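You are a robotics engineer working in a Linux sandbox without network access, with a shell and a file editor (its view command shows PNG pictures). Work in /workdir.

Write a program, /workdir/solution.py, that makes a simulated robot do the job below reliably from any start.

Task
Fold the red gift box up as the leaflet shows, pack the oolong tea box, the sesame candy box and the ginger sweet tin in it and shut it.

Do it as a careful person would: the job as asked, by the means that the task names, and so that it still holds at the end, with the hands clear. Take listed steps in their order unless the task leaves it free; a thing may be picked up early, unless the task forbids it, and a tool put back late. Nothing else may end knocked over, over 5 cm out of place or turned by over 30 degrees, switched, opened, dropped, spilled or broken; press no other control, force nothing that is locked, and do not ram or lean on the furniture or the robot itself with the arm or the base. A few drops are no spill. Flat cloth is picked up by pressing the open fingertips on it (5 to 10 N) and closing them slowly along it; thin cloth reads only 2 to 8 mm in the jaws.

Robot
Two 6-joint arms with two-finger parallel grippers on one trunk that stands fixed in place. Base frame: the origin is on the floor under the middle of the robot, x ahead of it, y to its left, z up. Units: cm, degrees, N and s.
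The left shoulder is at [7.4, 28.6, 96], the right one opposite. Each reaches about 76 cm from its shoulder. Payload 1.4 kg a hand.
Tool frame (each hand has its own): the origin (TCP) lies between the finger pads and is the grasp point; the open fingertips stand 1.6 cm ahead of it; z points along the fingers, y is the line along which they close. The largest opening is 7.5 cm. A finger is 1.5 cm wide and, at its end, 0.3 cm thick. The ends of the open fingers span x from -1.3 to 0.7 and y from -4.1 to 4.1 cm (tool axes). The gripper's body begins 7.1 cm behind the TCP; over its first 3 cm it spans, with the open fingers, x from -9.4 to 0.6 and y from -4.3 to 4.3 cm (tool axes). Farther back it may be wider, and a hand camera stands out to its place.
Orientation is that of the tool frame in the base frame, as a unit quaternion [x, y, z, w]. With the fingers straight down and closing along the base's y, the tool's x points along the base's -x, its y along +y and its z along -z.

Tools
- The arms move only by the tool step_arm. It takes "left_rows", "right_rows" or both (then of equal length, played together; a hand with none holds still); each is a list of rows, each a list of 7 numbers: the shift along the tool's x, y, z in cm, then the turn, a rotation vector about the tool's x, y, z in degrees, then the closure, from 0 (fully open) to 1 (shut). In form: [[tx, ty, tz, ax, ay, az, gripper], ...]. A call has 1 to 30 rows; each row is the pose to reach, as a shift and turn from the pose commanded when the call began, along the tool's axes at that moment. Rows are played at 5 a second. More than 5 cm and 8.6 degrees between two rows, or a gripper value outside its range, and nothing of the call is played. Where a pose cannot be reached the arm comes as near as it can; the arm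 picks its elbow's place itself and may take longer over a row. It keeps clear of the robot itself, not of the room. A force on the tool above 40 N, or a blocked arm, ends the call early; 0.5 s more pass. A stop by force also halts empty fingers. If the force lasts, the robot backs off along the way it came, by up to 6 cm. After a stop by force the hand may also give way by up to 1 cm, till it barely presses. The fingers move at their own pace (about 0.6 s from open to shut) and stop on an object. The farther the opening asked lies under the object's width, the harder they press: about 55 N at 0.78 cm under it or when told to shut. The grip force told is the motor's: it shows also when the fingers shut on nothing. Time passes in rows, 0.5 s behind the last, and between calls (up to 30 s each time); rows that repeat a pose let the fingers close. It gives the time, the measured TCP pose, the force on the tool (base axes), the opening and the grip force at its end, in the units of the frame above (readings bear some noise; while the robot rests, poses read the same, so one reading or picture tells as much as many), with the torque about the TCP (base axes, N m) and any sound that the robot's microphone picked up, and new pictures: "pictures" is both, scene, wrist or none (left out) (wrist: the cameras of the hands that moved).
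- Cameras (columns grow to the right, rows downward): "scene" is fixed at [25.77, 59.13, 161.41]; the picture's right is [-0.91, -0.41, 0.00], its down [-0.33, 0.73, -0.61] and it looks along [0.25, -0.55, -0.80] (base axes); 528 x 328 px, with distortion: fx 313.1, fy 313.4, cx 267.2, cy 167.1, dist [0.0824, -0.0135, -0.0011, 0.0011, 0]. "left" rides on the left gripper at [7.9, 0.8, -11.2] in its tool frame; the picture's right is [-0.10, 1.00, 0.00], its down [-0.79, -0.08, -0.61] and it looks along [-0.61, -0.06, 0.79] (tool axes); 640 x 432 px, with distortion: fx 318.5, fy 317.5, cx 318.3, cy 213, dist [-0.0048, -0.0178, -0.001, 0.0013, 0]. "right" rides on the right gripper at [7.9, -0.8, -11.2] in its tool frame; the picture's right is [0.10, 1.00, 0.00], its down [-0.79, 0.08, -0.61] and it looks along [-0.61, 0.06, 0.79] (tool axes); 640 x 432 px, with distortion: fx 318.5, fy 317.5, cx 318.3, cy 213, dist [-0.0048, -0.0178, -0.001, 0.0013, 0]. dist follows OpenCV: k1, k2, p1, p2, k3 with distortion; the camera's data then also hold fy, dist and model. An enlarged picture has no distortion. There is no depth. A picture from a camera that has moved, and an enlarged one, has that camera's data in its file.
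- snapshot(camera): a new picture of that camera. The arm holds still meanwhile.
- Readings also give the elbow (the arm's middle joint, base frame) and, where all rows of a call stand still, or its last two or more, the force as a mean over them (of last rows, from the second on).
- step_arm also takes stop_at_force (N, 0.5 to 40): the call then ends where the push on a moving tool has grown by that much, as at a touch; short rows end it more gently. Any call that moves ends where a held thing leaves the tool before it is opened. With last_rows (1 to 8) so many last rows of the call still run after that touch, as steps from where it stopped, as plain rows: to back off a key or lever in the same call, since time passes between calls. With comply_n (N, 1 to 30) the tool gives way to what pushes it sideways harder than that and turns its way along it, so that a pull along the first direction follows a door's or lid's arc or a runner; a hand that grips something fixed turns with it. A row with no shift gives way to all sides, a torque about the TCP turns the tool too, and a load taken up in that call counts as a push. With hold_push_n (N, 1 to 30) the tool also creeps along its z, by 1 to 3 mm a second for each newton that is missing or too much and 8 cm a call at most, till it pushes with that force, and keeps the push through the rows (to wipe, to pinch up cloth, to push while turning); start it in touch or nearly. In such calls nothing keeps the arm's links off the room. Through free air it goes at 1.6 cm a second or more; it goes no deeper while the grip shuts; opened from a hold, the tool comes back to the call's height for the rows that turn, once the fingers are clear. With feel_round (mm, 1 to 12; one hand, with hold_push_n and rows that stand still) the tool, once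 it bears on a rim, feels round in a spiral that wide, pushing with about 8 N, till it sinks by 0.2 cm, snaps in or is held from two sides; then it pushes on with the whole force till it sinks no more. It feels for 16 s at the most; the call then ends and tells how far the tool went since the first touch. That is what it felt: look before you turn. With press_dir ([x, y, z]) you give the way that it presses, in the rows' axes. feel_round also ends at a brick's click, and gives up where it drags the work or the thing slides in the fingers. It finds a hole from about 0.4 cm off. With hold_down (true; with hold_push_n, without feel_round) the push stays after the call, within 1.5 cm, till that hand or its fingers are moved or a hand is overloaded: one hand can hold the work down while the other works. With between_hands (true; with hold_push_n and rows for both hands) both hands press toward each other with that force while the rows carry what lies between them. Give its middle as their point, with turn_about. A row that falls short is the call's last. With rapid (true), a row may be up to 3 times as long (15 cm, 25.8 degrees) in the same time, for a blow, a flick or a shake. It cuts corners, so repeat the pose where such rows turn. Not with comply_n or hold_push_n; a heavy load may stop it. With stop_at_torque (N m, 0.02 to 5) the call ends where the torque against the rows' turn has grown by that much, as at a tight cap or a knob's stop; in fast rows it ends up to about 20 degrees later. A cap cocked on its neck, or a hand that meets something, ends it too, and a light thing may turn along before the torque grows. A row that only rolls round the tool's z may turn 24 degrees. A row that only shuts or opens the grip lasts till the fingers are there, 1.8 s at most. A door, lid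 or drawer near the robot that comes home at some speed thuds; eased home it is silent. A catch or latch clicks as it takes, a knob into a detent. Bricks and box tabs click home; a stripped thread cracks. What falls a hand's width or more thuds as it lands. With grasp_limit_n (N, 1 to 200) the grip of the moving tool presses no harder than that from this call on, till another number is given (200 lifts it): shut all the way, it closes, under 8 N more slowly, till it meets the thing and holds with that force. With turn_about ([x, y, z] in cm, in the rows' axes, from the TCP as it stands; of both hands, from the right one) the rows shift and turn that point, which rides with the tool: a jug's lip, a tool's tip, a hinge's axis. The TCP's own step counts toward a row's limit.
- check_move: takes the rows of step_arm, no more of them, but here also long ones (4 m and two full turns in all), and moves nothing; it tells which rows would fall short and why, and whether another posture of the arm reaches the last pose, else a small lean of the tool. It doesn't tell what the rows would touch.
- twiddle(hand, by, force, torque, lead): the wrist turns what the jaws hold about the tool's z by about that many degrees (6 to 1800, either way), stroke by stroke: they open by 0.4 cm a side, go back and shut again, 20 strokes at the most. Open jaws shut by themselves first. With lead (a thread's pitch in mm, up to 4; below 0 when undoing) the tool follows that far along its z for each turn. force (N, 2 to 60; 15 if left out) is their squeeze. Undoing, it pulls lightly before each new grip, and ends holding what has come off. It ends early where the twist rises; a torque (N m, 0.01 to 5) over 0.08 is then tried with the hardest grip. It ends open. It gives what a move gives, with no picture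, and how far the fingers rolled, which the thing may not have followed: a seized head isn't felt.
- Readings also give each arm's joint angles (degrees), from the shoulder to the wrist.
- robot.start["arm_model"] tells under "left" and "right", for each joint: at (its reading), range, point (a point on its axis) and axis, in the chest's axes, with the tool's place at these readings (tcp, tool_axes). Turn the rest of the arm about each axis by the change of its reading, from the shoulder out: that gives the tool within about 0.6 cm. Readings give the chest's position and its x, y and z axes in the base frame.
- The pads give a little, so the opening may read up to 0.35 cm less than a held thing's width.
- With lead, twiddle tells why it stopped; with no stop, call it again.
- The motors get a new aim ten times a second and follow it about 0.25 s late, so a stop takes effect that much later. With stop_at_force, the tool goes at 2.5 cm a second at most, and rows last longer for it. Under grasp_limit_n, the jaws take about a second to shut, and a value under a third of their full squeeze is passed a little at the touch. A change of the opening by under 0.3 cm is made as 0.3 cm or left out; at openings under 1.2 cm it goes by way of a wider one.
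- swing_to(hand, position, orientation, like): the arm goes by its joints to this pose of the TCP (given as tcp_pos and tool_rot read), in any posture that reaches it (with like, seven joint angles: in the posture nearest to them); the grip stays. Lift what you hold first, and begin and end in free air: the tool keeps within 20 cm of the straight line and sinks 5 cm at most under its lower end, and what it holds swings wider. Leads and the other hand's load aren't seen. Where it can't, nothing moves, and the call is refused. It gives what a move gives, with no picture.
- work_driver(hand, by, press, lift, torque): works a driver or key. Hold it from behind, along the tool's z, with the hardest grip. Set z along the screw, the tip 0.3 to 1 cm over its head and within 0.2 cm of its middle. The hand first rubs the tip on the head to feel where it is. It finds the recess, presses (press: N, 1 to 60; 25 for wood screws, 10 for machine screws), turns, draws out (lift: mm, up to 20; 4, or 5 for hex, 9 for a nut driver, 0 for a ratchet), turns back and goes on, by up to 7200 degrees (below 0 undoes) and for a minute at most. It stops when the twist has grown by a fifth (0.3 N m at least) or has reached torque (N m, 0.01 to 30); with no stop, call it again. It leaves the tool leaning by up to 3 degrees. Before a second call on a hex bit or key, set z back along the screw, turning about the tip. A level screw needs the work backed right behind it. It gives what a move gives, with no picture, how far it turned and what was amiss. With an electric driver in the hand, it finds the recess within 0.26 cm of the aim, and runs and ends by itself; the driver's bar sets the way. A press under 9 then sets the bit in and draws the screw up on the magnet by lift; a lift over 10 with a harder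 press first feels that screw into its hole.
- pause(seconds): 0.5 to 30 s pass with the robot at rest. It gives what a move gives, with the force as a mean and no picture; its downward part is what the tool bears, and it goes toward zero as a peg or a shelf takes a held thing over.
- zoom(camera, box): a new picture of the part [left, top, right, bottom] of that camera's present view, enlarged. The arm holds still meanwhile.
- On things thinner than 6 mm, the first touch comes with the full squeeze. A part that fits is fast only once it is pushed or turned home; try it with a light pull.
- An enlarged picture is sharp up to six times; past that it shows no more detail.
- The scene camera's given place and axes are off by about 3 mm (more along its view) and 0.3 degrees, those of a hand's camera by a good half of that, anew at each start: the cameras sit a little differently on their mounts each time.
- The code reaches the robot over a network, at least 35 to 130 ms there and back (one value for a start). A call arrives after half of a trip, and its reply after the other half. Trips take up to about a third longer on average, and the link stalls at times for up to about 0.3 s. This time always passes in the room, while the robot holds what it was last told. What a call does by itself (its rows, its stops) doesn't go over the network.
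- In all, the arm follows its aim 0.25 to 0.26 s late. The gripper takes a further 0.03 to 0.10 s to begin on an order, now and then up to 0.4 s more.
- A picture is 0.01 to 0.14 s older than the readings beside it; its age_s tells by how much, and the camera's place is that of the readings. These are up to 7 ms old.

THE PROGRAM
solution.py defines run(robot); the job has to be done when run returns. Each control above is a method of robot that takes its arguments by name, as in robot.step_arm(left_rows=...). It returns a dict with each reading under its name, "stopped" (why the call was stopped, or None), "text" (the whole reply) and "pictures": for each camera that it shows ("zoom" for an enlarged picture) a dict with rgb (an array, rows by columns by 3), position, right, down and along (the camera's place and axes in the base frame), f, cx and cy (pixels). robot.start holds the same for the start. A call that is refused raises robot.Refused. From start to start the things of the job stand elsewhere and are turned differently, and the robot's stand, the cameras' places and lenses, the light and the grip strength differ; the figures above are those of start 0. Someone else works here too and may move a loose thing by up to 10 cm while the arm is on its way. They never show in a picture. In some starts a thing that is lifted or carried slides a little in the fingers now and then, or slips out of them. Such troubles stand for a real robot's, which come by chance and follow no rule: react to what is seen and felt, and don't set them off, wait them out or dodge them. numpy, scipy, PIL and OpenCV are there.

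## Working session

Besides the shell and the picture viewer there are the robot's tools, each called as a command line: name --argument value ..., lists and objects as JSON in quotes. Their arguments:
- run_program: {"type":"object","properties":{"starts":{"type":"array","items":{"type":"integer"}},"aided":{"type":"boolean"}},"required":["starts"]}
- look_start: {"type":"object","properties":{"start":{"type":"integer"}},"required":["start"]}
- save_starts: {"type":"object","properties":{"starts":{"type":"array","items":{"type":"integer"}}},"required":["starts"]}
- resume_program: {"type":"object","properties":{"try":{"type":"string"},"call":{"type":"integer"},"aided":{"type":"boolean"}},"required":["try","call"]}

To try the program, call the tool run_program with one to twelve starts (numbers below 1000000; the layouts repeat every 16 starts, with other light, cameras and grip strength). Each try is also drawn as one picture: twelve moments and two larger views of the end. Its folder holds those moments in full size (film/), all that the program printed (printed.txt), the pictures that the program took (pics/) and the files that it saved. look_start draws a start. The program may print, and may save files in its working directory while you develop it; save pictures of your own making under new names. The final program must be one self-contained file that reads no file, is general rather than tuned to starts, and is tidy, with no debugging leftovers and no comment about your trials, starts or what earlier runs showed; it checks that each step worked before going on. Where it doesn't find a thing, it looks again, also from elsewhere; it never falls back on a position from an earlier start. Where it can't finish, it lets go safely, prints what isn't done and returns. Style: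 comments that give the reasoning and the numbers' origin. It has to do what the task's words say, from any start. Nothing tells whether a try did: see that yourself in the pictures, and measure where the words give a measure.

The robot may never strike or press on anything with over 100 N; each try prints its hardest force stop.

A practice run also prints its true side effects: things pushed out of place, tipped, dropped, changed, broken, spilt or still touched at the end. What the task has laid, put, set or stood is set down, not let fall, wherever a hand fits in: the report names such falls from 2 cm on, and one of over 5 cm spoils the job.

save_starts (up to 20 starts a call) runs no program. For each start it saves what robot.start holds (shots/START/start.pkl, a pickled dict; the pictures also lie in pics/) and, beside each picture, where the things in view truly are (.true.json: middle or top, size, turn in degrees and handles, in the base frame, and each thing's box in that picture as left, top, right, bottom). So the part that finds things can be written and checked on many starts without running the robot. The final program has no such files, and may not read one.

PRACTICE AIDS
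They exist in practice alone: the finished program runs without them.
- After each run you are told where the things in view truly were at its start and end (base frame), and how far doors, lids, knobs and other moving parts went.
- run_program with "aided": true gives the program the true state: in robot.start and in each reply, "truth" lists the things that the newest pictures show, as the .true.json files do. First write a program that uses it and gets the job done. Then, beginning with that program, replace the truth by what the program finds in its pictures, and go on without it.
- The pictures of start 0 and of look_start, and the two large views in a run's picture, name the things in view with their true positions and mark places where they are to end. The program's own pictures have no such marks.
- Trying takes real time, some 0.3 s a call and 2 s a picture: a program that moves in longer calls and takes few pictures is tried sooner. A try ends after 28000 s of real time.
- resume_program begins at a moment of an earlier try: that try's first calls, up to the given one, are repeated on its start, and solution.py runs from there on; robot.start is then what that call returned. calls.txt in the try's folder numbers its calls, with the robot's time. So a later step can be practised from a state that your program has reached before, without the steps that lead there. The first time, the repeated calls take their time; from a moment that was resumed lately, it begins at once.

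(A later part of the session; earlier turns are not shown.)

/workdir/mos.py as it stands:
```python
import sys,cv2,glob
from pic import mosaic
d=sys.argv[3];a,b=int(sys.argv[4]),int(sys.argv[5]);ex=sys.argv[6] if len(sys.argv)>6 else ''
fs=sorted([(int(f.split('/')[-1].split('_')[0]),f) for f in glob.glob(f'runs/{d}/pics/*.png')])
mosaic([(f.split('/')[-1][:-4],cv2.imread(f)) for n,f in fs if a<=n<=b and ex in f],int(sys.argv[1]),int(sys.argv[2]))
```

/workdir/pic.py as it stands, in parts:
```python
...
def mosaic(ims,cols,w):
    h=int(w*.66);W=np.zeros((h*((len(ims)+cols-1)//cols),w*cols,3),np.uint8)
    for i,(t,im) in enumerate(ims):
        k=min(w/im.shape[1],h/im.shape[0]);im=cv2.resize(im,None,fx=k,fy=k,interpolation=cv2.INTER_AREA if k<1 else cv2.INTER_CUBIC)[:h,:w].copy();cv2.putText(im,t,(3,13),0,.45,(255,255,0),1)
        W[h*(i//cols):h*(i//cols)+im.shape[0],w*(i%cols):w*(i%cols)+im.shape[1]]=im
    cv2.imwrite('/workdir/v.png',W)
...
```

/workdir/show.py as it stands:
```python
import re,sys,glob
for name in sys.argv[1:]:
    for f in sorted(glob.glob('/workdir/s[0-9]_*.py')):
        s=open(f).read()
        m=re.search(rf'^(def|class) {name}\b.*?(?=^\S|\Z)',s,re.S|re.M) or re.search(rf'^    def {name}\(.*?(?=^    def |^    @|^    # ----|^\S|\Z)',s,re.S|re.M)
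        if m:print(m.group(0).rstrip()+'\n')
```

View /workdir/v.png

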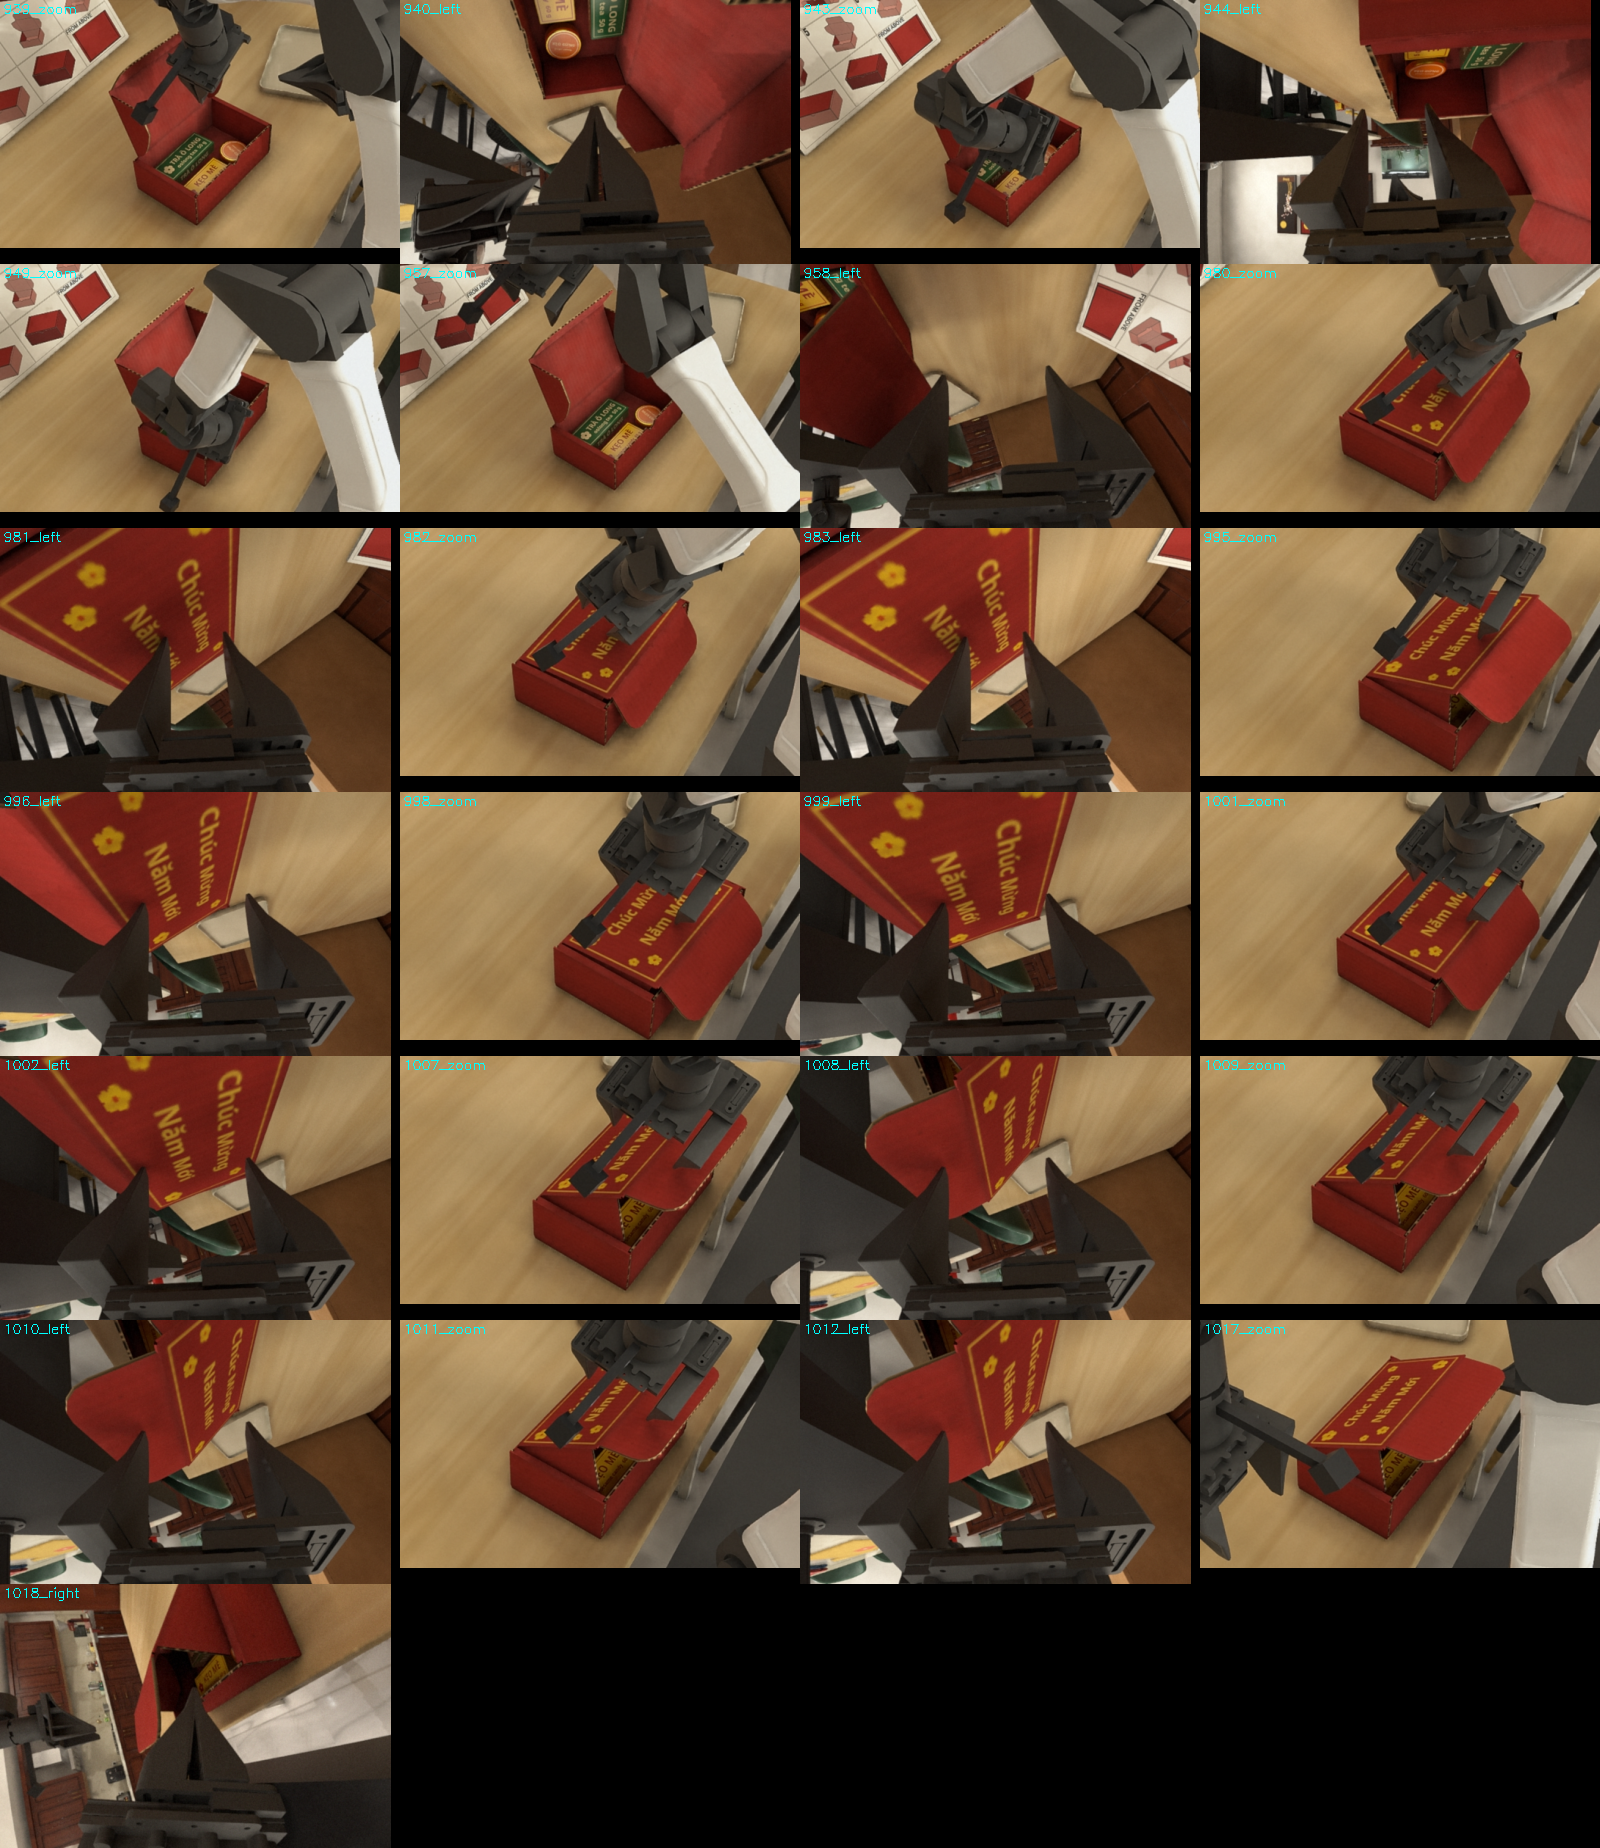

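```bash
cd /workdir && python3 mos.py 5 320 094_start146 1041 1153 zoom; sed -n '1050,1175p' s5_fold.py | grep -v '^$' | sed -n '1,58p;96,125p'; python3 show.py hold let_go attempt Grip
```

```text
        b.see(hand, guess=dict(zip(hinges, ((.6 * max(outer - 10, 0), 25), (top, 15), (.65 * inner, 25)))))
    raise Stuck(f'the tabs of the {hand} wall do not click in')
# -------------------------------------------------------------------------------------- the lid
def on_tuck(b, lid, tuck, off=0, closure=1):
    """The left hand's pinch on the tuck flap; `lid` is the lid's angle to the table. The hand comes
    and goes by the flap's left end, `off` cm away: above the flap the arm would be at full stretch."""
    flat = (-4 - 1.15 * off, TUCK_CREASE + 4.1 + .5 * off, 0)
    place = b.box.point('tuck flap', flat, {'lid': lid - b.angle('back wall'), 'tuck flap': tuck})
    return b.at(place, rot_x(max(lid + tuck, 100 + 1.7 * off) - 90) @ rot_y(-35) @ DOWN, closure, np.zeros(3))
def twist_tuck(b):
    def as_seen():
        return np.clip(b.angle('back wall', 'lid'), 50, 125), b.angle('tuck flap')
    b.approach('left', lambda: on_tuck(b, *as_seen(), 7, .4), 'lid', 'tuck flap')
    lid, tuck = as_seen()
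    b.track('left', *[on_tuck(b, lid, tuck, off, .4) for off in (6, 4, 0)], speed=2)
    if b.pinch('left', on_tuck(b, lid, tuck)):
        b.track('left', *[on_tuck(b, *angles) for angles in np.linspace((lid, tuck), (44, 101), 9)[1:]], speed=1.5)
        b.wait(25)
        b.relax('left')
        lid, tuck = 69, 58
        b.move('left', on_tuck(b, 53, 82), on_tuck(b, 62, 66), on_tuck(b, lid, tuck), speed=1.5)
    b.move('left', *[on_tuck(b, lid, tuck, closure=.55)] * 2)
    b.move('left', on_tuck(b, lid, tuck, 7, .55), speed=2)
    b.see('left', guess={'lid': (lid - b.angle('back wall'), 6.5), 'tuck flap': (tuck, 15)})
def fold_tuck(b):
    """Fold the tuck flap while bending the lid back, which opens the box for packing. The flap is
    left springy (about 58): its push on the front wall is what will keep the lid shut."""
    hold(b, 'right', wide=True)
    for _ in range(4):
        attempt(b, 'left', twist_tuck)
        if b.angle('tuck flap') > 45 and b.angle('lid') < -4:
            b.park('left')
            return
    raise Stuck('the tuck flap does not stay folded')
def astride(b, lid, tuck, force=(0, 0), width=JAWS, back=0):
    """The left hand astride the tuck's crease, its front finger 3.7 cm down the flap's outer face."""
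    R = rot_x(ramp(lid + tuck, (137, 17), (180, 6), (195, 0), (215, -9), (276, 48))) @ rot_y(-27) @ DOWN
    angles, closure = {'lid': lid - b.angle('back wall'), 'tuck flap': tuck}, closure_for(width)
    place = b.box.point('tuck flap', (0, TUCK_CREASE + 3.7, -.2 - back), angles)
    return b.at(place, R, closure, finger(R, (0, 1, 0), closure), (0, *force))
def on_lid(b, lid, press, tilt, width=JAWS, back=0):
    """The left hand's rear finger on the lid, near the tuck's crease."""
    R, closure = rot_x(tilt) @ rot_y(-27) @ DOWN, closure_for(width)
    place = b.box.point('lid', (0, 23, -.2 - back), {'lid': lid - b.angle('back wall')})
    return b.at(place, R, closure, finger(R, (0, -1, 0), closure), (0, 0, -press))
def close_lid(b, choosy):
    """The flap only passes behind the front wall when it is folded beyond 105. So lid and flap are
    held as a V between the fingers, which also leaves no net push that would slide the box.
    Tells whether the lid has gone all the way down."""
    def pushing(lid, tuck, push, width=JAWS):
        return astride(b, lid, tuck, (-push * sin(lid + tuck), push * cos(lid + tuck)), width)
    def sag():
        return b.goal['left'].p[2] - b.pose('left')[0][2]
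    def give_up():
        b.move('left', *[Goal(*b.pose('left'), 0)] * 3)
        b.back_off('left', 10)
        return False
    b.approach('left', lambda: astride(b, b.angle('back wall', 'lid'), b.angle('tuck flap'), back=3),
    """The left hand's shut fingers before the tuck flap's free edge, reaching 2.5 cm below it."""
    edge = b.box.point('tuck flap', (-2, 32, 0), {'lid': lid - b.angle('back wall'), 'tuck flap': tuck})
    return b.at(edge + (0, -.7 - off, -2.5), rot_x(10) @ rot_y(-27) @ DOWN, 1)
def over_front(b, up=0, back=0, press=0):
    """The right hand's shut fingers laid over the front wall's top, from low enough to keep clear
    of a tuck flap that overhangs the wall."""
def hold(b, hand, place=None, angle=90.5, wide=False):
    """Have the box held down by this hand, at the given place or where it is."""
    if b.grip and (b.grip.hand, b.grip.wide) != (hand, wide):
        let_go(b)
    for _ in range(4):
        b.grip = b.grip or Grip(b, hand, wide)
        if b.grip.holds():
            far = place is not None and np.abs((place - b.box.place) / (1, 1, 3)).max() > 1
            if far:
                b.grip.carry(place)
            b.grip.press(angle)
            b.see(moved=3 if far else 1)
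            if b.grip.holds():
                return
        let_go(b)
        b.see(hand, guess={'front wall': (88, 8)}, moved=5)
    raise Stuck('the front wall slips out of the fingers')

def let_go(b):
    if b.grip:
        grip, b.grip = b.grip, None
        grip.release()
        b.park(grip.hand)

def attempt(b, hand, action, *arguments):
    """Do one try of something; if the hand is stopped by force, draw it back and tell so."""
    try:
        return action(b, *arguments)
    except Bumped:
        b.back_off(hand)
        b.see(hand, moved=3)
        return False

class Grip:
    """One hand's pinch on the front wall, by which the box is carried and held down."""

    def __init__(self, b, hand, wide):
        self.b, self.hand, self.wide = b, hand, wide
        b.approach(hand, lambda: Grip.pose(b.box, hand, wide, min(90, b.angle('front wall')), 12, .4), 'front wall')
        self.box, self.angle = b.box.copy(), min(90, b.angle('front wall'))
        b.move(hand, self.at(self.angle, 9, .4), self.at(self.angle, closure=.4), speed=2)
        b.move(hand, self.at(self.angle), self.at(self.angle), grasp_limit_n=45)

    @staticmethod
    def pose(box, hand, wide, angle=90, radius=4.8, closure=1, press=0, lift=0):
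        """The hand leans toward its own end of the box; `wide` leaves the room over the box free."""
        s = END[hand]
        x, lean = (4.5, 47) if wide else (6.5, 34) if hand == 'left' else (5.5, 25)
        R = box.R @ rot_x(90 - angle) @ rot_y(s * lean) @ aimed(0, 0, 90 - 90 * s)
        place = vec(s * x, -DEPTH - radius * cos(angle), HALF_CARD + lift + radius * sin(angle))
        return Goal(box.origin + box.R @ place, R, closure, vec(0, 0, -press) if press else None)

    def at(self, *how, **more):
        return Grip.pose(self.box, self.hand, self.wide, *how, **more)

    def holds(self):
        """Card between the pads reads 0.2 cm, and the box has to be where the hand took it."""
        slip = (self.b.box.place - self.box.place) / (2, 2, 7)
        return .08 < self.b.width(self.hand) < .8 and np.abs(slip).max() < 1

    def carry(self, goal):
        b, arm = self.b, self.b.arm[self.hand]

        def holder_gap(place):
            pose = Grip.pose(Box(place), self.hand, self.wide, self.angle)
            q, miss = arm.solve(pose.p, pose.R)
            return min(arm.slack(q) / 3 - 2 * miss, trunk_gap(arm.spheres(q, 1)) + 1.5)

        slip, goals = self.box.place - b.box.place, []
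        for place in way_to(b, goal, holder_gap):
            start = self.box.place
            for self.box.place in np.linspace(start, place + slip, int(np.abs((place - start) / (2, 2, 5)).max()) + 2)[1:]:
                goals.append(self.at(self.angle, lift=.15))
        b.relax(self.hand)
        b.move(self.hand, *goals, speed=1.5, turn=4)
        short = (goals[-1].p - b.pose(self.hand)[0])[:2]
        if np.linalg.norm(short) > 2.5:     # more than the arm's usual lag: it has not got there
            self.box.place[:2] -= short
        b.box.place = self.box.place - slip

    def press(self, angle, force=13):
        """Hold the box down, with the front wall at this angle."""
        self.b.move(self.hand, self.at(angle, press=force), speed=1)
        self.angle = self.b.box.angles['front wall'] = angle

    def stand(self):
        """Bring the front wall exactly upright."""
        self.b.track(self.hand, self.at(max(self.angle, 86), press=5), self.at(90, press=5), speed=1)
        self.press(90, 14)

    def release(self):
        b, hand = self.b, self.hand
        b.track(hand, self.at(max(self.angle, 86), press=5), self.at(89, press=5), speed=1)
        b.relax(hand)
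        b.move(hand, self.at(89))
        b.move(hand, self.at(89, closure=.4), self.at(89, closure=.4))
        b.move(hand, self.at(87, 12, .4), speed=2)
```

View /workdir/v.png

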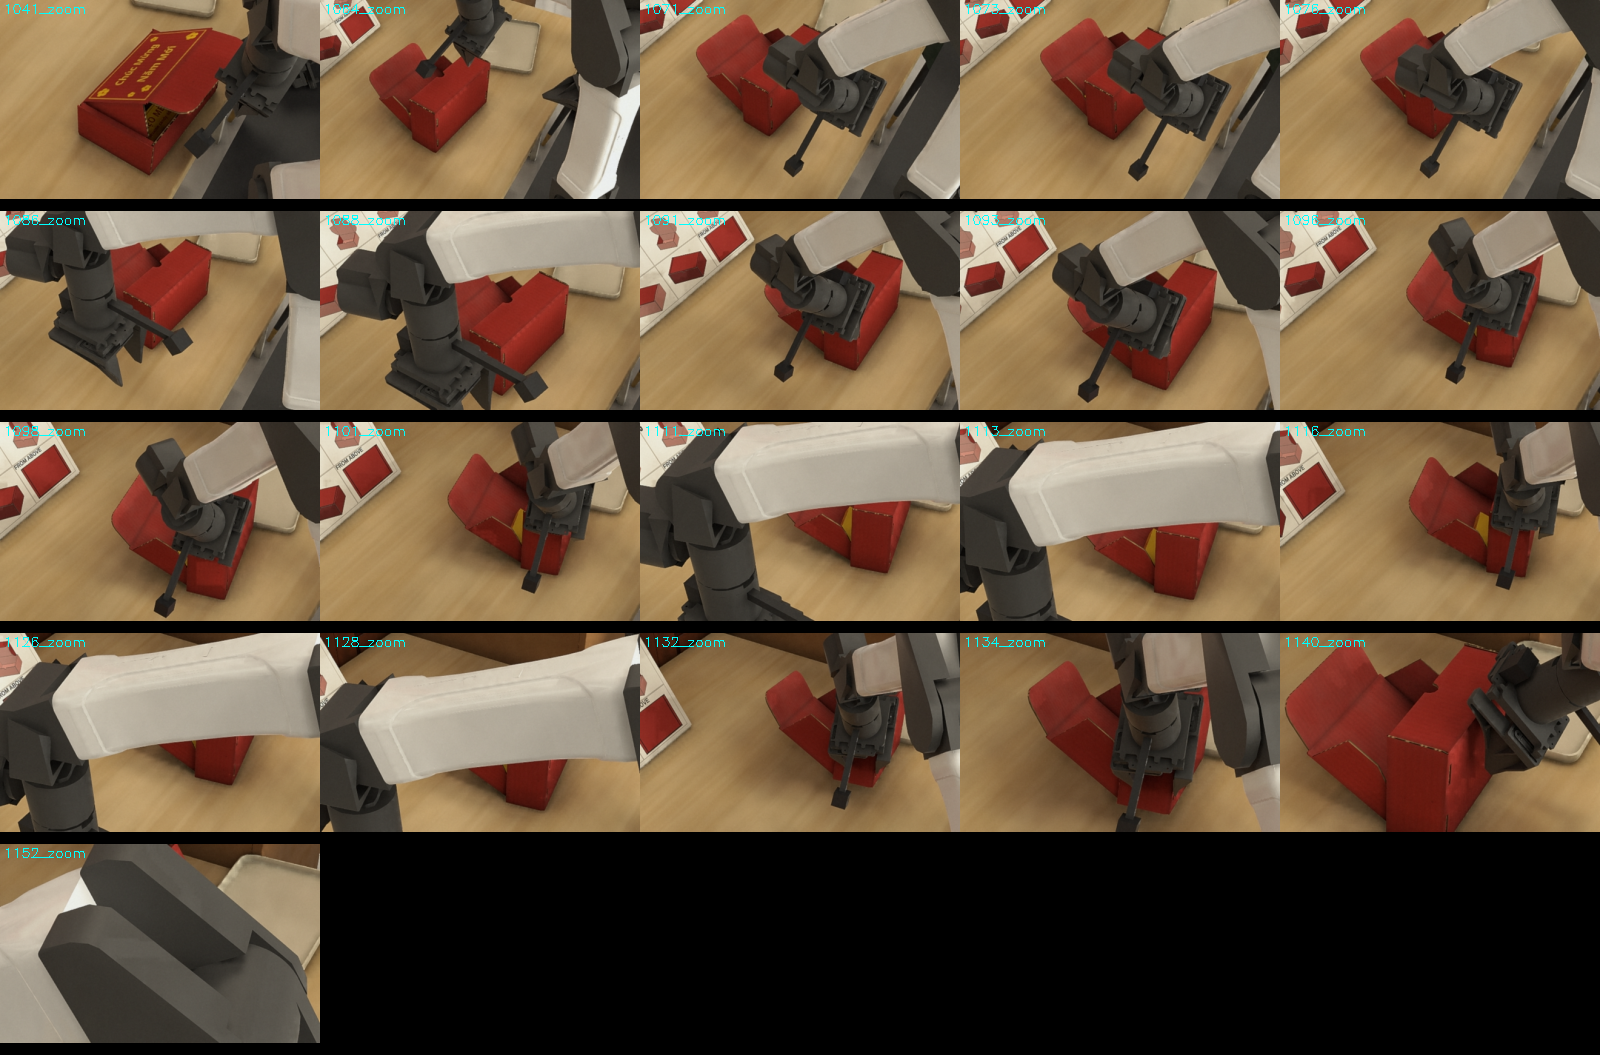

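```bash
cd /workdir && python3 - <<'E'
import cv2
from pic import mosaic
d='runs/094_start146/pics/'
mosaic([(n,cv2.imread(d+n+'.png')) for n in '957_zoom 958_left 1018_right 1041_zoom 1042_left 1065_left'.split()],2,720)
E
sed -n '1149,1180p' s5_fold.py; grep -n "def " s4_bot.py; cat dev.py | head -120
```

```text
def press_lid(b, way):
    """Press the lid home through these pairs of angle and force, and tell whether it has got there.
    A shut lid lies between the walls and shows no edge, so its height is felt: 6.9 cm when it is
    shut, and 8.2 when a wing has landed on something."""
    b.track('left', *[on_lid(b, a, press, ramp(a, (160, 22), (180, 10))) for a, press in way], speed=1, free=True)
    b.wait(30)      # the lid's crease sets while it is held down
    height = b.tip('left', finger(b.box.R.T @ b.pose('left')[1], (0, -1, 0)))[2]
    b.relax('left')
    b.move('left', *[on_lid(b, 178, 0, 10, back=back) for back in (0, 2, 8)], speed=1)
    return height < 7.6


def press_again(b):
    b.box.angles.update({'lid': 85, 'tuck flap': 90})
    b.approach('left', lambda: on_lid(b, 172, 0, 15, back=4))
    return press_lid(b, ((172, 2), (177, 9), (181, 14), (183, 20)))


def before_tuck(b, lid, tuck, off=0):
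    """The left hand's shut fingers before the tuck flap's free edge, reaching 2.5 cm below it."""
    edge = b.box.point('tuck flap', (-2, 32, 0), {'lid': lid - b.angle('back wall'), 'tuck flap': tuck})
    return b.at(edge + (0, -.7 - off, -2.5), rot_x(10) @ rot_y(-27) @ DOWN, 1)


def over_front(b, up=0, back=0, press=0):
    """The right hand's shut fingers laid over the front wall's top, from low enough to keep clear
    of a tuck flap that overhangs the wall."""
    R = aimed(128, 62, 38)
    return b.at((6.5, -DEPTH, 7.6 + up) - back * R[:, 2], R, 1, vec(0, 0, -.6), (0, 0, -press))


def open_lid(b):
12:    def __init__(self, arm):
15:    def shared(self, q):
19:    def add(self, q, error):
28:    def at(self, q):
39:    def __init__(self, robot):
56:    def joints(self, hand):
59:    def width(self, hand):
62:    def reading(self, hand):
65:    def error(self, hand):
70:    def pose(self, hand):
74:    def tip(self, hand, point=TIP):
79:    def angle(self, *hinges):
84:    def at(self, place, R, closure=None, point=TIP, force=None):
90:    def aim(self, hand, goal):
105:    def rows(self, hand, goals, speed, turn):
121:    def play(self, rows, **options):
150:    def go(self, goals, speed=3., turn=8., **options):
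171:    def move(self, hand, *goals, **options):
174:    def track(self, hand, *goals, free=None, **options):
191:    def pinch(self, hand, goal, force=45):
199:    def relax(self, hand):
202:    def wait(self, seconds):
205:    def room(self, hand, q, closure, frames, other):
212:    def ends(self, hand, goal):
219:    def route(self, hand, postures, closure):
223:    def travel(self, hand, goal, wanted=2.5):
233:        def room(q):
236:        def shortfall(vias, give_up):
246:        def raised(q, up, back, near=0):
271:    def park(self, *hands):
276:    def back_off(self, hand, by=7):
288:    def view(self, camera):
296:    def zoom(self, points, margin=4):
306:    def learn(self, hand, view):
311:    def look(self, hand):
317:    def see(self, *hands, guess=(), moved=1.):
336:    def approach(self, hand, goal, *hinges):
347:    def best_place(self, usual, keys, least_x=0):
353:        def cost(place):
365:    def clearance(self, box):
372:def steps(a, b, speed, turn):
378:def between(a, b, count):
383:def nearer(a, b, cm, degrees):
390:def sweep(postures):

# ================= practice appendix (MODE='truth'|'vision', RESUME=(run,step index), STOP=step index)
import pickle,sys,os,time,copy,traceback
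MODE=globals().get('MODE','vision');RESUME=globals().get('RESUME');STOP=globals().get('STOP',99);FILM=globals().get('FILM',0)
np.set_printoptions(precision=1,suppress=True,linewidth=200)
LOG=open('log.txt','w');REC=open('rec.pkl','wb');TRUTH={};LASTPIC=[0];CLOCK=[0,0]
def log(*a):print('%4d %6.1f'%(CLOCK[1],CLOCK[0]),*a,file=LOG,flush=True)
def short(k):return k.replace('left ','L').replace('right ','R').replace(' wall','').replace(' ','')
def where(skip=('<genexpr>','go','move','track','play','see','look','approach','travel','<lambda>','measure','park','call','back_off','wait','where','<listcomp>','<dictcomp>')):
    f=sys._getframe(1)
    while f.f_code.co_name in skip or f.f_code.co_name.startswith('d_'):f=f.f_back
    return f'{f.f_code.co_name}:{f.f_lineno}'
class Spy:
    def __init__(s,r):s.r=r;s.start=r.start;s.Refused=r.Refused;s.note(r.start)
    def note(s,r):
        CLOCK[0]=r.get('t',CLOCK[0])
        for t in r.get('truth') or []:TRUTH[t['name'].replace('red gift box ','')]=dict(t,t=CLOCK[0],n=CLOCK[1])
    def __getattr__(s,k):
        def call(**kw):
            try:r=getattr(s.r,k)(**kw)
            except s.Refused as e:log('REFUSED',where(),k,str(e)[:300]);raise
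            CLOCK[1]+=1;s.note(r)
            extra=[l for l in r['text'].split('\n') if l.strip() and not re.match(r'(t:|left_|right_|chest|scene|left:|right:|zoom|truth|It is shown|pic|left joints allow|right joints allow|stops so far)',l)]
            if k=='step_arm' and (r['stopped'] or extra):log('  !',where(),[h[0] for h in kw if 'rows' in h],r['stopped'] or '',' | '.join(extra)[:230])
            return r
        return call
def true_box(b):
    t=TRUTH['red gift box'];return Box([*t['centre'][:2],b.box.place[2]+wrap(t['yaw']-b.box.place[2])],{k:TRUTH[k]['now'] if k in TRUTH else b.box.angles[k] for k in HINGES})
def meta(v):return dict({k:x for k,x in v.picture.items() if k!='rgb'},hash=int(v.picture['rgb'].sum(dtype=np.int64)),shape=v.picture['rgb'].shape,pivot=v.pivot,prior=v.prior,doubt=v.doubt,gains=v.gains)
_vi=View.__init__
def d_vi(s,picture,gains,*a,**k):_vi(s,picture,gains,*a,**k);s.gains=gains
View.__init__=d_vi
_follow=follow;BOT=[None]
BIAS=[np.zeros(3)]
def follow(box,views,hinges,moved):
    try:d_follow(box,views,hinges,moved)
    except (Bumped,Stuck):raise
    except Exception:log('DEVBUG',traceback.format_exc()[-700:])
def d_follow(box,views,hinges,moved):
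    b=BOT[0];prior=box.copy();w=where(skip=('follow','see','approach','measure','<lambda>'));T=None
    def old():return [k for k in HINGES if k not in TRUTH or TRUTH[k]['t']<CLOCK[0]-1.5]
    if TRUTH:
        if TRUTH['red gift box']['t']<CLOCK[0]-1.5 or any(k in hinges or abs(prior.angles[k])>3 and k not in LOCKED for k in old()):b.view('scene')
        T=true_box(b)
    stale=old() if T else []
    pickle.dump(dict(kind='box',mode=MODE,n=CLOCK[1],where=w,prior=(prior.place,prior.angles),hinges=hinges,moved=moved,views=[meta(v) for v in views],truth=T and (T.place,T.angles),stale=stale,
                     tilt=T and TRUTH['red gift box'].get('tilt'),q={h:b.joints(h) for h in END},closure=dict(b.closure)),REC);REC.flush()
    if MODE=='truth':
        box.place=T.place;box.angles.update({k:T.angles[k] for k in HINGES if k not in stale})
        for v in views[1:]:register(box,v)
    else:_follow(box,views,hinges,moved)
    txt=' '.join('%s=%.0f%s'%(short(k),box.angles[k],'' if MODE=='truth' or not T else '(%s%.0f)'%('~'*(k in stale),T.angles[k]))+'~'*(k in stale and MODE=='truth') for k in HINGES
                 if k in hinges or T and abs(T.angles[k]-box.angles[k])>3.5 and k not in stale or abs(box.angles[k]-prior.angles[k])>3.5)
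    log('see',w,box.place,('err %s'%(box.place-T.place-BIAS[0]) if MODE!='truth' else '')+(' tilt %s'%TRUTH['red gift box'].get('tilt'))*bool(TRUTH['red gift box'].get('tilt')) if T else '',txt,'hits',[v.hits for v in views])
    if MODE=='hybrid':
        e={k:box.angles[k]-T.angles[k] for k in HINGES if k not in stale}
        for h in END:
            if h+' inner wall' in e:e[h+' inner wall']+=e.pop(h+' wall top',0)
        bad=[k for k in e if abs(e[k])>(12 if 'inner' in k or 'tuck' in k or 'top' in k else 8)];far=np.abs((box.place-T.place-BIAS[0])/(1.3,1.3,4)).max()>1
        if bad or far:
            log('MISS',w,'place'*bool(far),*['%s %.0f(%.0f)'%(short(k),box.angles[k],T.angles[k]) for k in bad])
            box.angles.update({k:T.angles[k] for k in HINGES if k not in stale})
            if far:box.place=T.place+BIAS[0]
            for v in views[1:]:v.error=v.prior.copy();register(box,v)
LOCKED=[k for k in HINGES if 'ear' in k or 'top' in k or 'inner' in k or 'outer' in k]
_fb=find_blank
def find_blank(b):
    ok=_fb(b);log('blank',ok,b.box and b.box.place,true_box(b).place if TRUTH and b.box else '','tray',b.tray,'edge',b.edge)
    if MODE=='truth':b.box.place=true_box(b).place
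    elif TRUTH and ok:BIAS[0]=np.clip(b.box.place-true_box(b).place,-1,1)
    return ok
_fi=fit_item
def fit_item(item,view,**k):
    before=item.place.copy();ok=_fi(item,view,**k);t=TRUTH.get(item.name)
    pickle.dump(dict(kind='item',n=CLOCK[1],name=item.name,prior=before,views=[meta(view)],truth=t),REC);REC.flush()
    log('item',where(skip=('fit_item',)),item.name[:6],ok,item.place,'moved',item.place-before,t and (t['centre'],t['yaw'],t.get('tilt')));return ok
_learn=Bot.learn
def d_learn(b,hand,view):
    _learn(b,hand,view);d=view.error-view.prior
    if view.hits<=30 or np.abs(d[:3]).max()>.7:log('  learn',where(),hand,'hits',view.hits,d)
Bot.learn=d_learn
_go=Bot.go
def d_go(b,goals,**kw):
    try:return _go(b,goals,**kw)
    finally:
        if b.box:
            log('    go',where(),*['%s tip %s goal %s F %s w %.2f g %.0f'%(h[0],b.tip(h),b.box.R.T@(b.goal[h].p+b.goal[h].R@TIP-b.box.origin),b.box.R.T@b.now[h+'_force'],b.width(h),b.now[h+'_gripper_force']) for h in goals if b.box])
            if TRUTH and FILM and where().split(':')[0] in FILM and CLOCK[0]>LASTPIC[0]+1.5:probe(b,list(goals))
Bot.go=d_go
def probe(b,hands):
    t0=CLOCK[0];b.view('scene');vs={h:b.view(h) for h in END};T=true_box(b);LASTPIC[0]=CLOCK[0];txt=''
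    for h in hands:
        v=vs[h];register(T,v);p,R=b.reading(h);p=p+v.error[:3];R=T.R.T@from_vector(v.error[3:])@R
        txt+=' true tip %s z %s y %s n%d'%(T.R.T@(p-T.origin)+R@TIP,(R[:,2]*100).round(),(R[:,1]*100).round(),v.hits)
    log('      ',' '.join('%s=%.0f'%(short(k),x['now'])+'~'*(x['t']<t0) for k,x in TRUTH.items() if 'now' in x and (abs(x['now']-b.box.angles.get(k,0))>2 or WATCH and re.search(WATCH,k))),'tilt',TRUTH['red gift box'].get('tilt'),txt)
WATCH=globals().get('WATCH')
_bp=Bot.best_place
def d_bp(b,*a):p=_bp(b,*a);log('place',where(),p);return p
Bot.best_place=d_bp
_co=carry_out;STEP=[0]
def carry_out(b,step,*a):
    i=STEP[0];STEP[0]+=1
    if RESUME and i<RESUME[1]:return
    if i>=STOP:raise Stuck('practice stop')
    g=b.grip and {k:(v if k!='box' else (v.place,v.angles)) for k,v in b.grip.__dict__.items() if k!='b'}
    st={k:v for k,v in b.__dict__.items() if k not in('robot','now','arm','box','grip','goal','offsets')};st['seen']={h:b.offsets[h].seen for h in END}
    pickle.dump((st,MODEL[0],b.box and (b.box.place,b.box.angles),g,{h:x.__dict__ for h,x in b.goal.items()},TRUTH,CLOCK),open(f'step{i}.pkl','wb'))
    log('=== STEP',i,step.__name__,*[getattr(x,'name',x) for x in a],'real %.0f'%(time.time()-T0))
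    try:_co(b,step,*a)
    except Exception as e:log('FAILED',repr(e)[:200]);raise
_init=Bot.__init__;MODEL=[None];T0=time.time()
def d_init(b,robot):
    global RESUME
    BOT[0]=b
    if not RESUME:MODEL[0]={k:robot.start[k] for k in('arm_model','chest position')};return _init(b,robot)
    import glob
    t=robot.start.get('t') or robot.r.pause(seconds=.5)['t']-.6
    found=[(abs(pickle.load(open(f,'rb'))[-1][0]-t),f) for r in RESUME.split() for f in glob.glob(f'/workdir/runs/{r}*/step*.pkl')]
    d,f=min(found,key=lambda x:(round(x[0],2),[-ord(c) for c in x[1]]));RESUME=(f,int(re.search(r'step(\d+)',f).group(1)));log('resume',f,'%.2f'%d)
    st,MODEL[0],box,g,goal,tr,ck=pickle.load(open(f,'rb'))
```

View /workdir/v.png

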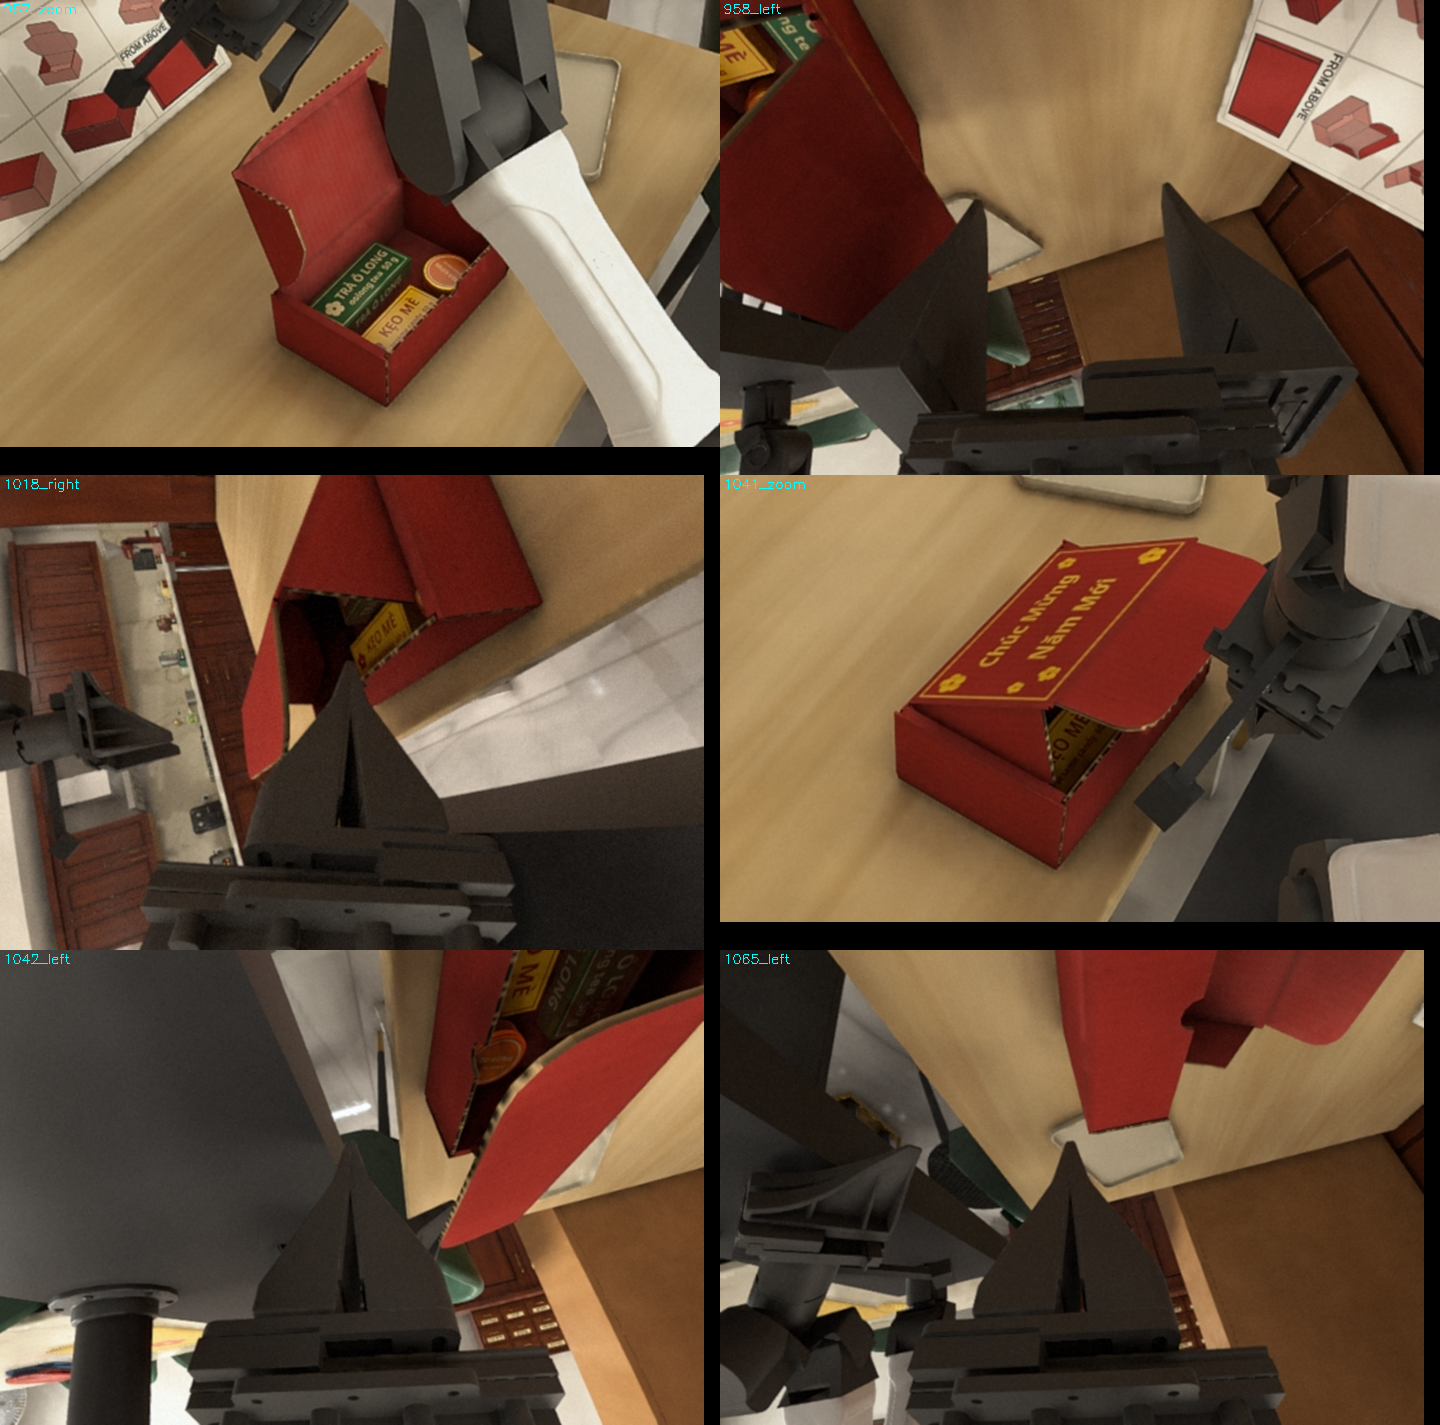

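```bash
cd /workdir && sed -n '286,346p' s4_bot.py; python3 show.py follow fold_wing fold_flap make_ready; sed -n '1,60p' s7_run.py; cat runs/094_start146/pics/957_zoom.json | tr -d ' \n' | cut -c1-600
```

```text
    # ---- pictures

    def view(self, camera):
        picture = self.robot.snapshot(camera=camera)['pictures'][camera]
        if camera not in self.gains:
            self.gains[camera] = white_balance(picture)
        if camera == 'scene':
            return View(picture, self.gains[camera])
        return View(picture, self.gains[camera], self.reading(camera)[0], self.error(camera), (.5, 1.5))

    def zoom(self, points, margin=4):
        """An enlarged picture from the scene camera that holds the points."""
        height, width = self.scene['rgb'].shape[:2]
        u = project(self.scene, points)
        pad = margin * self.scene['f'] / np.linalg.norm(points.mean(0) - self.scene['position'])
        low, high = np.clip([u.min(0) - pad, u.max(0) + pad], 0, (width, height))
        low = np.minimum(low, (width - 40, height - 25))
        window = [int(x) for x in (*low, *np.maximum(high, low + (40, 25)))]
        return View(self.robot.zoom(camera='scene', box=window)['pictures']['zoom'], self.gains['scene'])

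    def learn(self, hand, view):
        """Keep the error of a hand's pose that its picture has shown, if it has shown enough edges."""
        if view.hits > 30:
            self.offsets[hand].add(self.joints(hand), view.error.copy())

    def look(self, hand):
        """Find where the hand is from its picture of the box, which is taken to be as last seen."""
        view = self.view(hand)
        register(self.box, view)
        self.learn(hand, view)

    def see(self, *hands, guess=(), moved=1.):
        """Find the box anew with the scene camera and these hands' cameras.

        `guess` gives, for each hinge that has been turned, about what it should read and by how
        much that may be off; `moved` tells by how many cm the box may have slid. The hand that
        holds the box looks into it too, but its offsets stay as they were when it took hold.
        """
        guess = dict(guess)
        holder = [self.grip.hand] if self.grip and guess and self.grip.hand not in hands else []
        for _ in range(2):      # a box that has been moved far may lie partly outside the zoom
            before = self.box.place.copy()
            self.box.angles.update({name: angle for name, (angle, _) in guess.items()})
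            views = [self.zoom(self.box.corners())] + [self.view(h) for h in (*hands, *holder)]
            follow(self.box, views, {name: doubt for name, (_, doubt) in guess.items()}, moved)
            if np.abs((self.box.place - before) / (3, 3, 12)).max() < 1:
                break
        for hand, view in zip(hands, views[1:]):
            self.learn(hand, view)

    def approach(self, hand, goal, *hinges):
        """Travel to goal(), a place just off the box, and look, above all at these hinges; follow
        if the box has been moved."""
        for _ in range(3):
            self.travel(hand, goal())
            self.see(hand, guess={name: (self.angle(name), 6) for name in hinges})
            if np.linalg.norm(goal().p - self.goal[hand].p) < 2:
                break

    # ---- where to work

def follow(box, views, hinges, moved):
    """Fit the box to the pictures; the first is the scene's. `hinges` (name: doubt) have been turned."""
    fixed = {} if any('top' in name for name in hinges) else locked(box)
    box.angles.update(fixed)
    hinges = {name: doubt for name, doubt in hinges.items() if name not in fixed}
    loose = [name for name in HINGES if hinges.get(name, 0) > 4]
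    still = [name for name in NAMES if not any(name in hung_on(x) for x in loose)]
    for view in views:
        view.weigh(box)
    guess = dict(box.angles)
    settle(box, views, moved, still, other_places(box, views[0], still))
    # A panel can also turn while the one that hangs on it keeps its direction.
    axes = [{name: 1} for name in loose if 'top' not in name]
    axes += [{a: 1, c: -1} for a in loose for c in loose if c in hung_on(a)[1:] and 'ear' not in c and 'top' not in a + c]
    for first in (True, False)[:len(axes)]:
        for axis in axes:
            doubt = min(hinges[name] for name in axis)
            scan(box, views, axis, guess, hinges, (180 if doubt >= 7 else 3 * doubt) if first else 12)
    prior = Box(box.place, {**guess, **{name: box.angles[name] for name in loose}})
    doubts = {**creeping(box, 1.5), **{name: min(doubt, 5) for name, doubt in hinges.items()}}
    refine(box, views, doubts, moved, (10, 6, 4, 3), prior)

def fold_wing(b, hand):
    lid = None      # as it rests before the push

    def entry(angle):
        nonlocal lid
        lid = b.angle('lid')
        return [wing(angle - 10, radius=8.5), wing(angle - 14, radius=7), wing(angle - 20)]

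    def wing(angle, *how, **more):
        return on_wing(b, hand, angle, *how, lid=lid, **more)

    keys = [(hand, wing(a, radius=r)) for a, r in ((-10, 8.5), (60, 4), (150, 4))]
    keys += [(h, Grip.pose(b.box, h, True)) for h in END]
    hold(b, OTHER[hand], b.best_place((42.5, 12, -91), keys), wide=True)
    fold_flap(b, hand, hand + ' lid wing', wing, entry, {'lid': 9})
    b.park(hand)

def fold_flap(b, hand, flap, touch, entry, parents):
    """Push a flap round to 150 with a shut fingertip and hold it, till it stays at 90 by itself.

    touch(angle, push, back) is the fingertip on the flap, entry(angle) the way to it from outside.
    `parents` tells by how much the hinges that carry the flap may give.
    """
    def measure(angle, spread):
        b.see(hand, guess={flap: (angle, spread), **{name: (b.angle(name), give) for name, give in parents.items()}})
        return b.angle(flap)

    def lag(goal):
        p, R = b.pose(hand)
        return np.linalg.norm(goal.p + goal.R @ TIP - p - R @ TIP)

    def stroke(b, target, lower):
        def on(angle, push=0):
            return touch(angle, push, 0).shifted((0, 0, -lower * ramp(angle, (40, 0), (90, 1))))

        b.approach(hand, lambda: entry(b.angle(flap))[0], flap, *[name for name in parents if parents[name] > 4])
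        start = b.angle(*parents)
        b.move(hand, *entry(b.angle(flap))[1:], speed=2)
        for aim in np.arange(148, min(b.angle(flap), 100) - 8, -11)[::-1]:
            b.track(hand, on(aim, 1), speed=1.5)
            if lag(on(aim, 1)) > 3:     # the flap has jammed, and more force would only bend its wall
                break
        reached = measure(min(range(-20, 170, 4), key=lambda a: lag(on(a))) - 3, 30)
        if b.angle(*parents) > start + 14:      # the tip has got behind the panel that carries the flap
            reached = 40
        for _ in range(3):
            if not 100 < reached < target:
                break
            aim += min(15, target + 2 - reached)
            b.track(hand, on(aim, 1), speed=1)
            reached = measure(reached + 5, 8)
        b.relax(hand)
        if reached > 100:
            b.wait(25)
            b.move(hand, *[on(a) for a in (*np.arange(aim - 12, 60, -12), 60)], speed=1.5)
            b.move(hand, touch(60, 0, 7), touch(60, 0, 8).shifted((0, 0, 4)))
        else:
            b.back_off(hand, 8)
        if measure(88 if reached > 100 else reached, 15) < 110:
            return reached > 100
        # No crease keeps that much, so the flap has been mistaken: look again from its other side.
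        b.travel(hand, entry(0)[0])
        measure(60, 30)
        return False

    # Only a flap that has been held overfolded is taken to stay where it is seen. A tip that has
    # slipped over its rounded corner takes it lower down the next time.
    target, lower, held = 149, 0, True
    for _ in range(6):
        if held and b.angle(flap) >= 86.5:
            return
        held = attempt(b, hand, stroke, target, lower)
        target, lower = (target + 3, lower) if held else (target, min(lower + .5, 1) * (b.angle(flap) > 45))
    if b.angle(flap) < 85:
        raise Stuck(f'the {flap} does not stay folded')

def make_ready(b):
    """Turn the box so that the right arm reaches into it along its length."""
    keys = [('right', into_box(b, item, 25, item.spot, 0)[i]) for item in items() for i in (0, -1)]
    keys += [('right', over_box(b)), ('right', Grip.pose(b.box, 'right', True))]
    hold(b, 'right', b.best_place(PACK_PLACE, keys), wide=True)
    let_go(b)
    look_in(b)


# -------------------------------------------------------------------------------------- the job

def job():
    """The leaflet's order: long walls, then ears and side wall at each end, then the lid."""
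    things = items()
    return [('lay the blank out', lay_out),
            ('raise the front wall', front_wall),
            ('raise the back wall', back_wall),
            *[(f'{what} on the {hand}', step, hand) for hand in ('right', 'left')
              for what, step in (('fold the ears in', end_ears), ('lock the side wall', end_wall))],
            ("fold the lid's tuck flap", fold_tuck),
            ('set the box ready for packing', make_ready),
            *[(f'pack the {item.name}', pack, item) for item in things],
            ("set the things clear of the lid's wings", check_packing, things),
            *[(f"fold the lid's {hand} wing", fold_wing, hand) for hand in END],
            ('shut the lid', shut)]


def hands_off(b):
    """Let go of the box and take both hands away."""
    b.grip = None
    for hand in END:
        if b.pose(hand)[0][2] < TABLE + 20:
            with contextlib.suppress(Bumped):
                b.back_off(hand)
    b.park(*END)


def carry_out(b, step, *arguments):
    """Each step goes by what it sees of the box, so after a stop it can simply be begun again."""
    for _ in range(2):
        try:
            return step(b, *arguments)
        except (Bumped, b.robot.Refused):
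            hands_off(b)
            if b.box:
                b.see(*END, moved=3)
    step(b, *arguments)


def run(robot):
    b, steps = Bot(robot), job()
    try:
        while steps:
            carry_out(b, *steps[0][1:])
            steps.pop(0)
        print('The box is folded, packed and shut.')
    except (Stuck, Bumped, robot.Refused) as trouble:
        reason = trouble if isinstance(trouble, Stuck) else 'an arm is stopped again and again'
        print(f'Giving up: {reason}. Not done: ' + '; '.join(step[0] for step in steps) + '.')
        try:
            hands_off(b)
        except (Bumped, robot.Refused):
            print('The hands could not be drawn back all the way.')
{"position":[8.0,66.59,147.43],"right":[-0.8583,-0.5131,0.0],"down":[-0.3643,0.6094,-0.7042],"along":[0.3613,-0.6045,-0.71],"f":725.8,"cx":297.0,"cy":186.1,"age_s":0.121}
```

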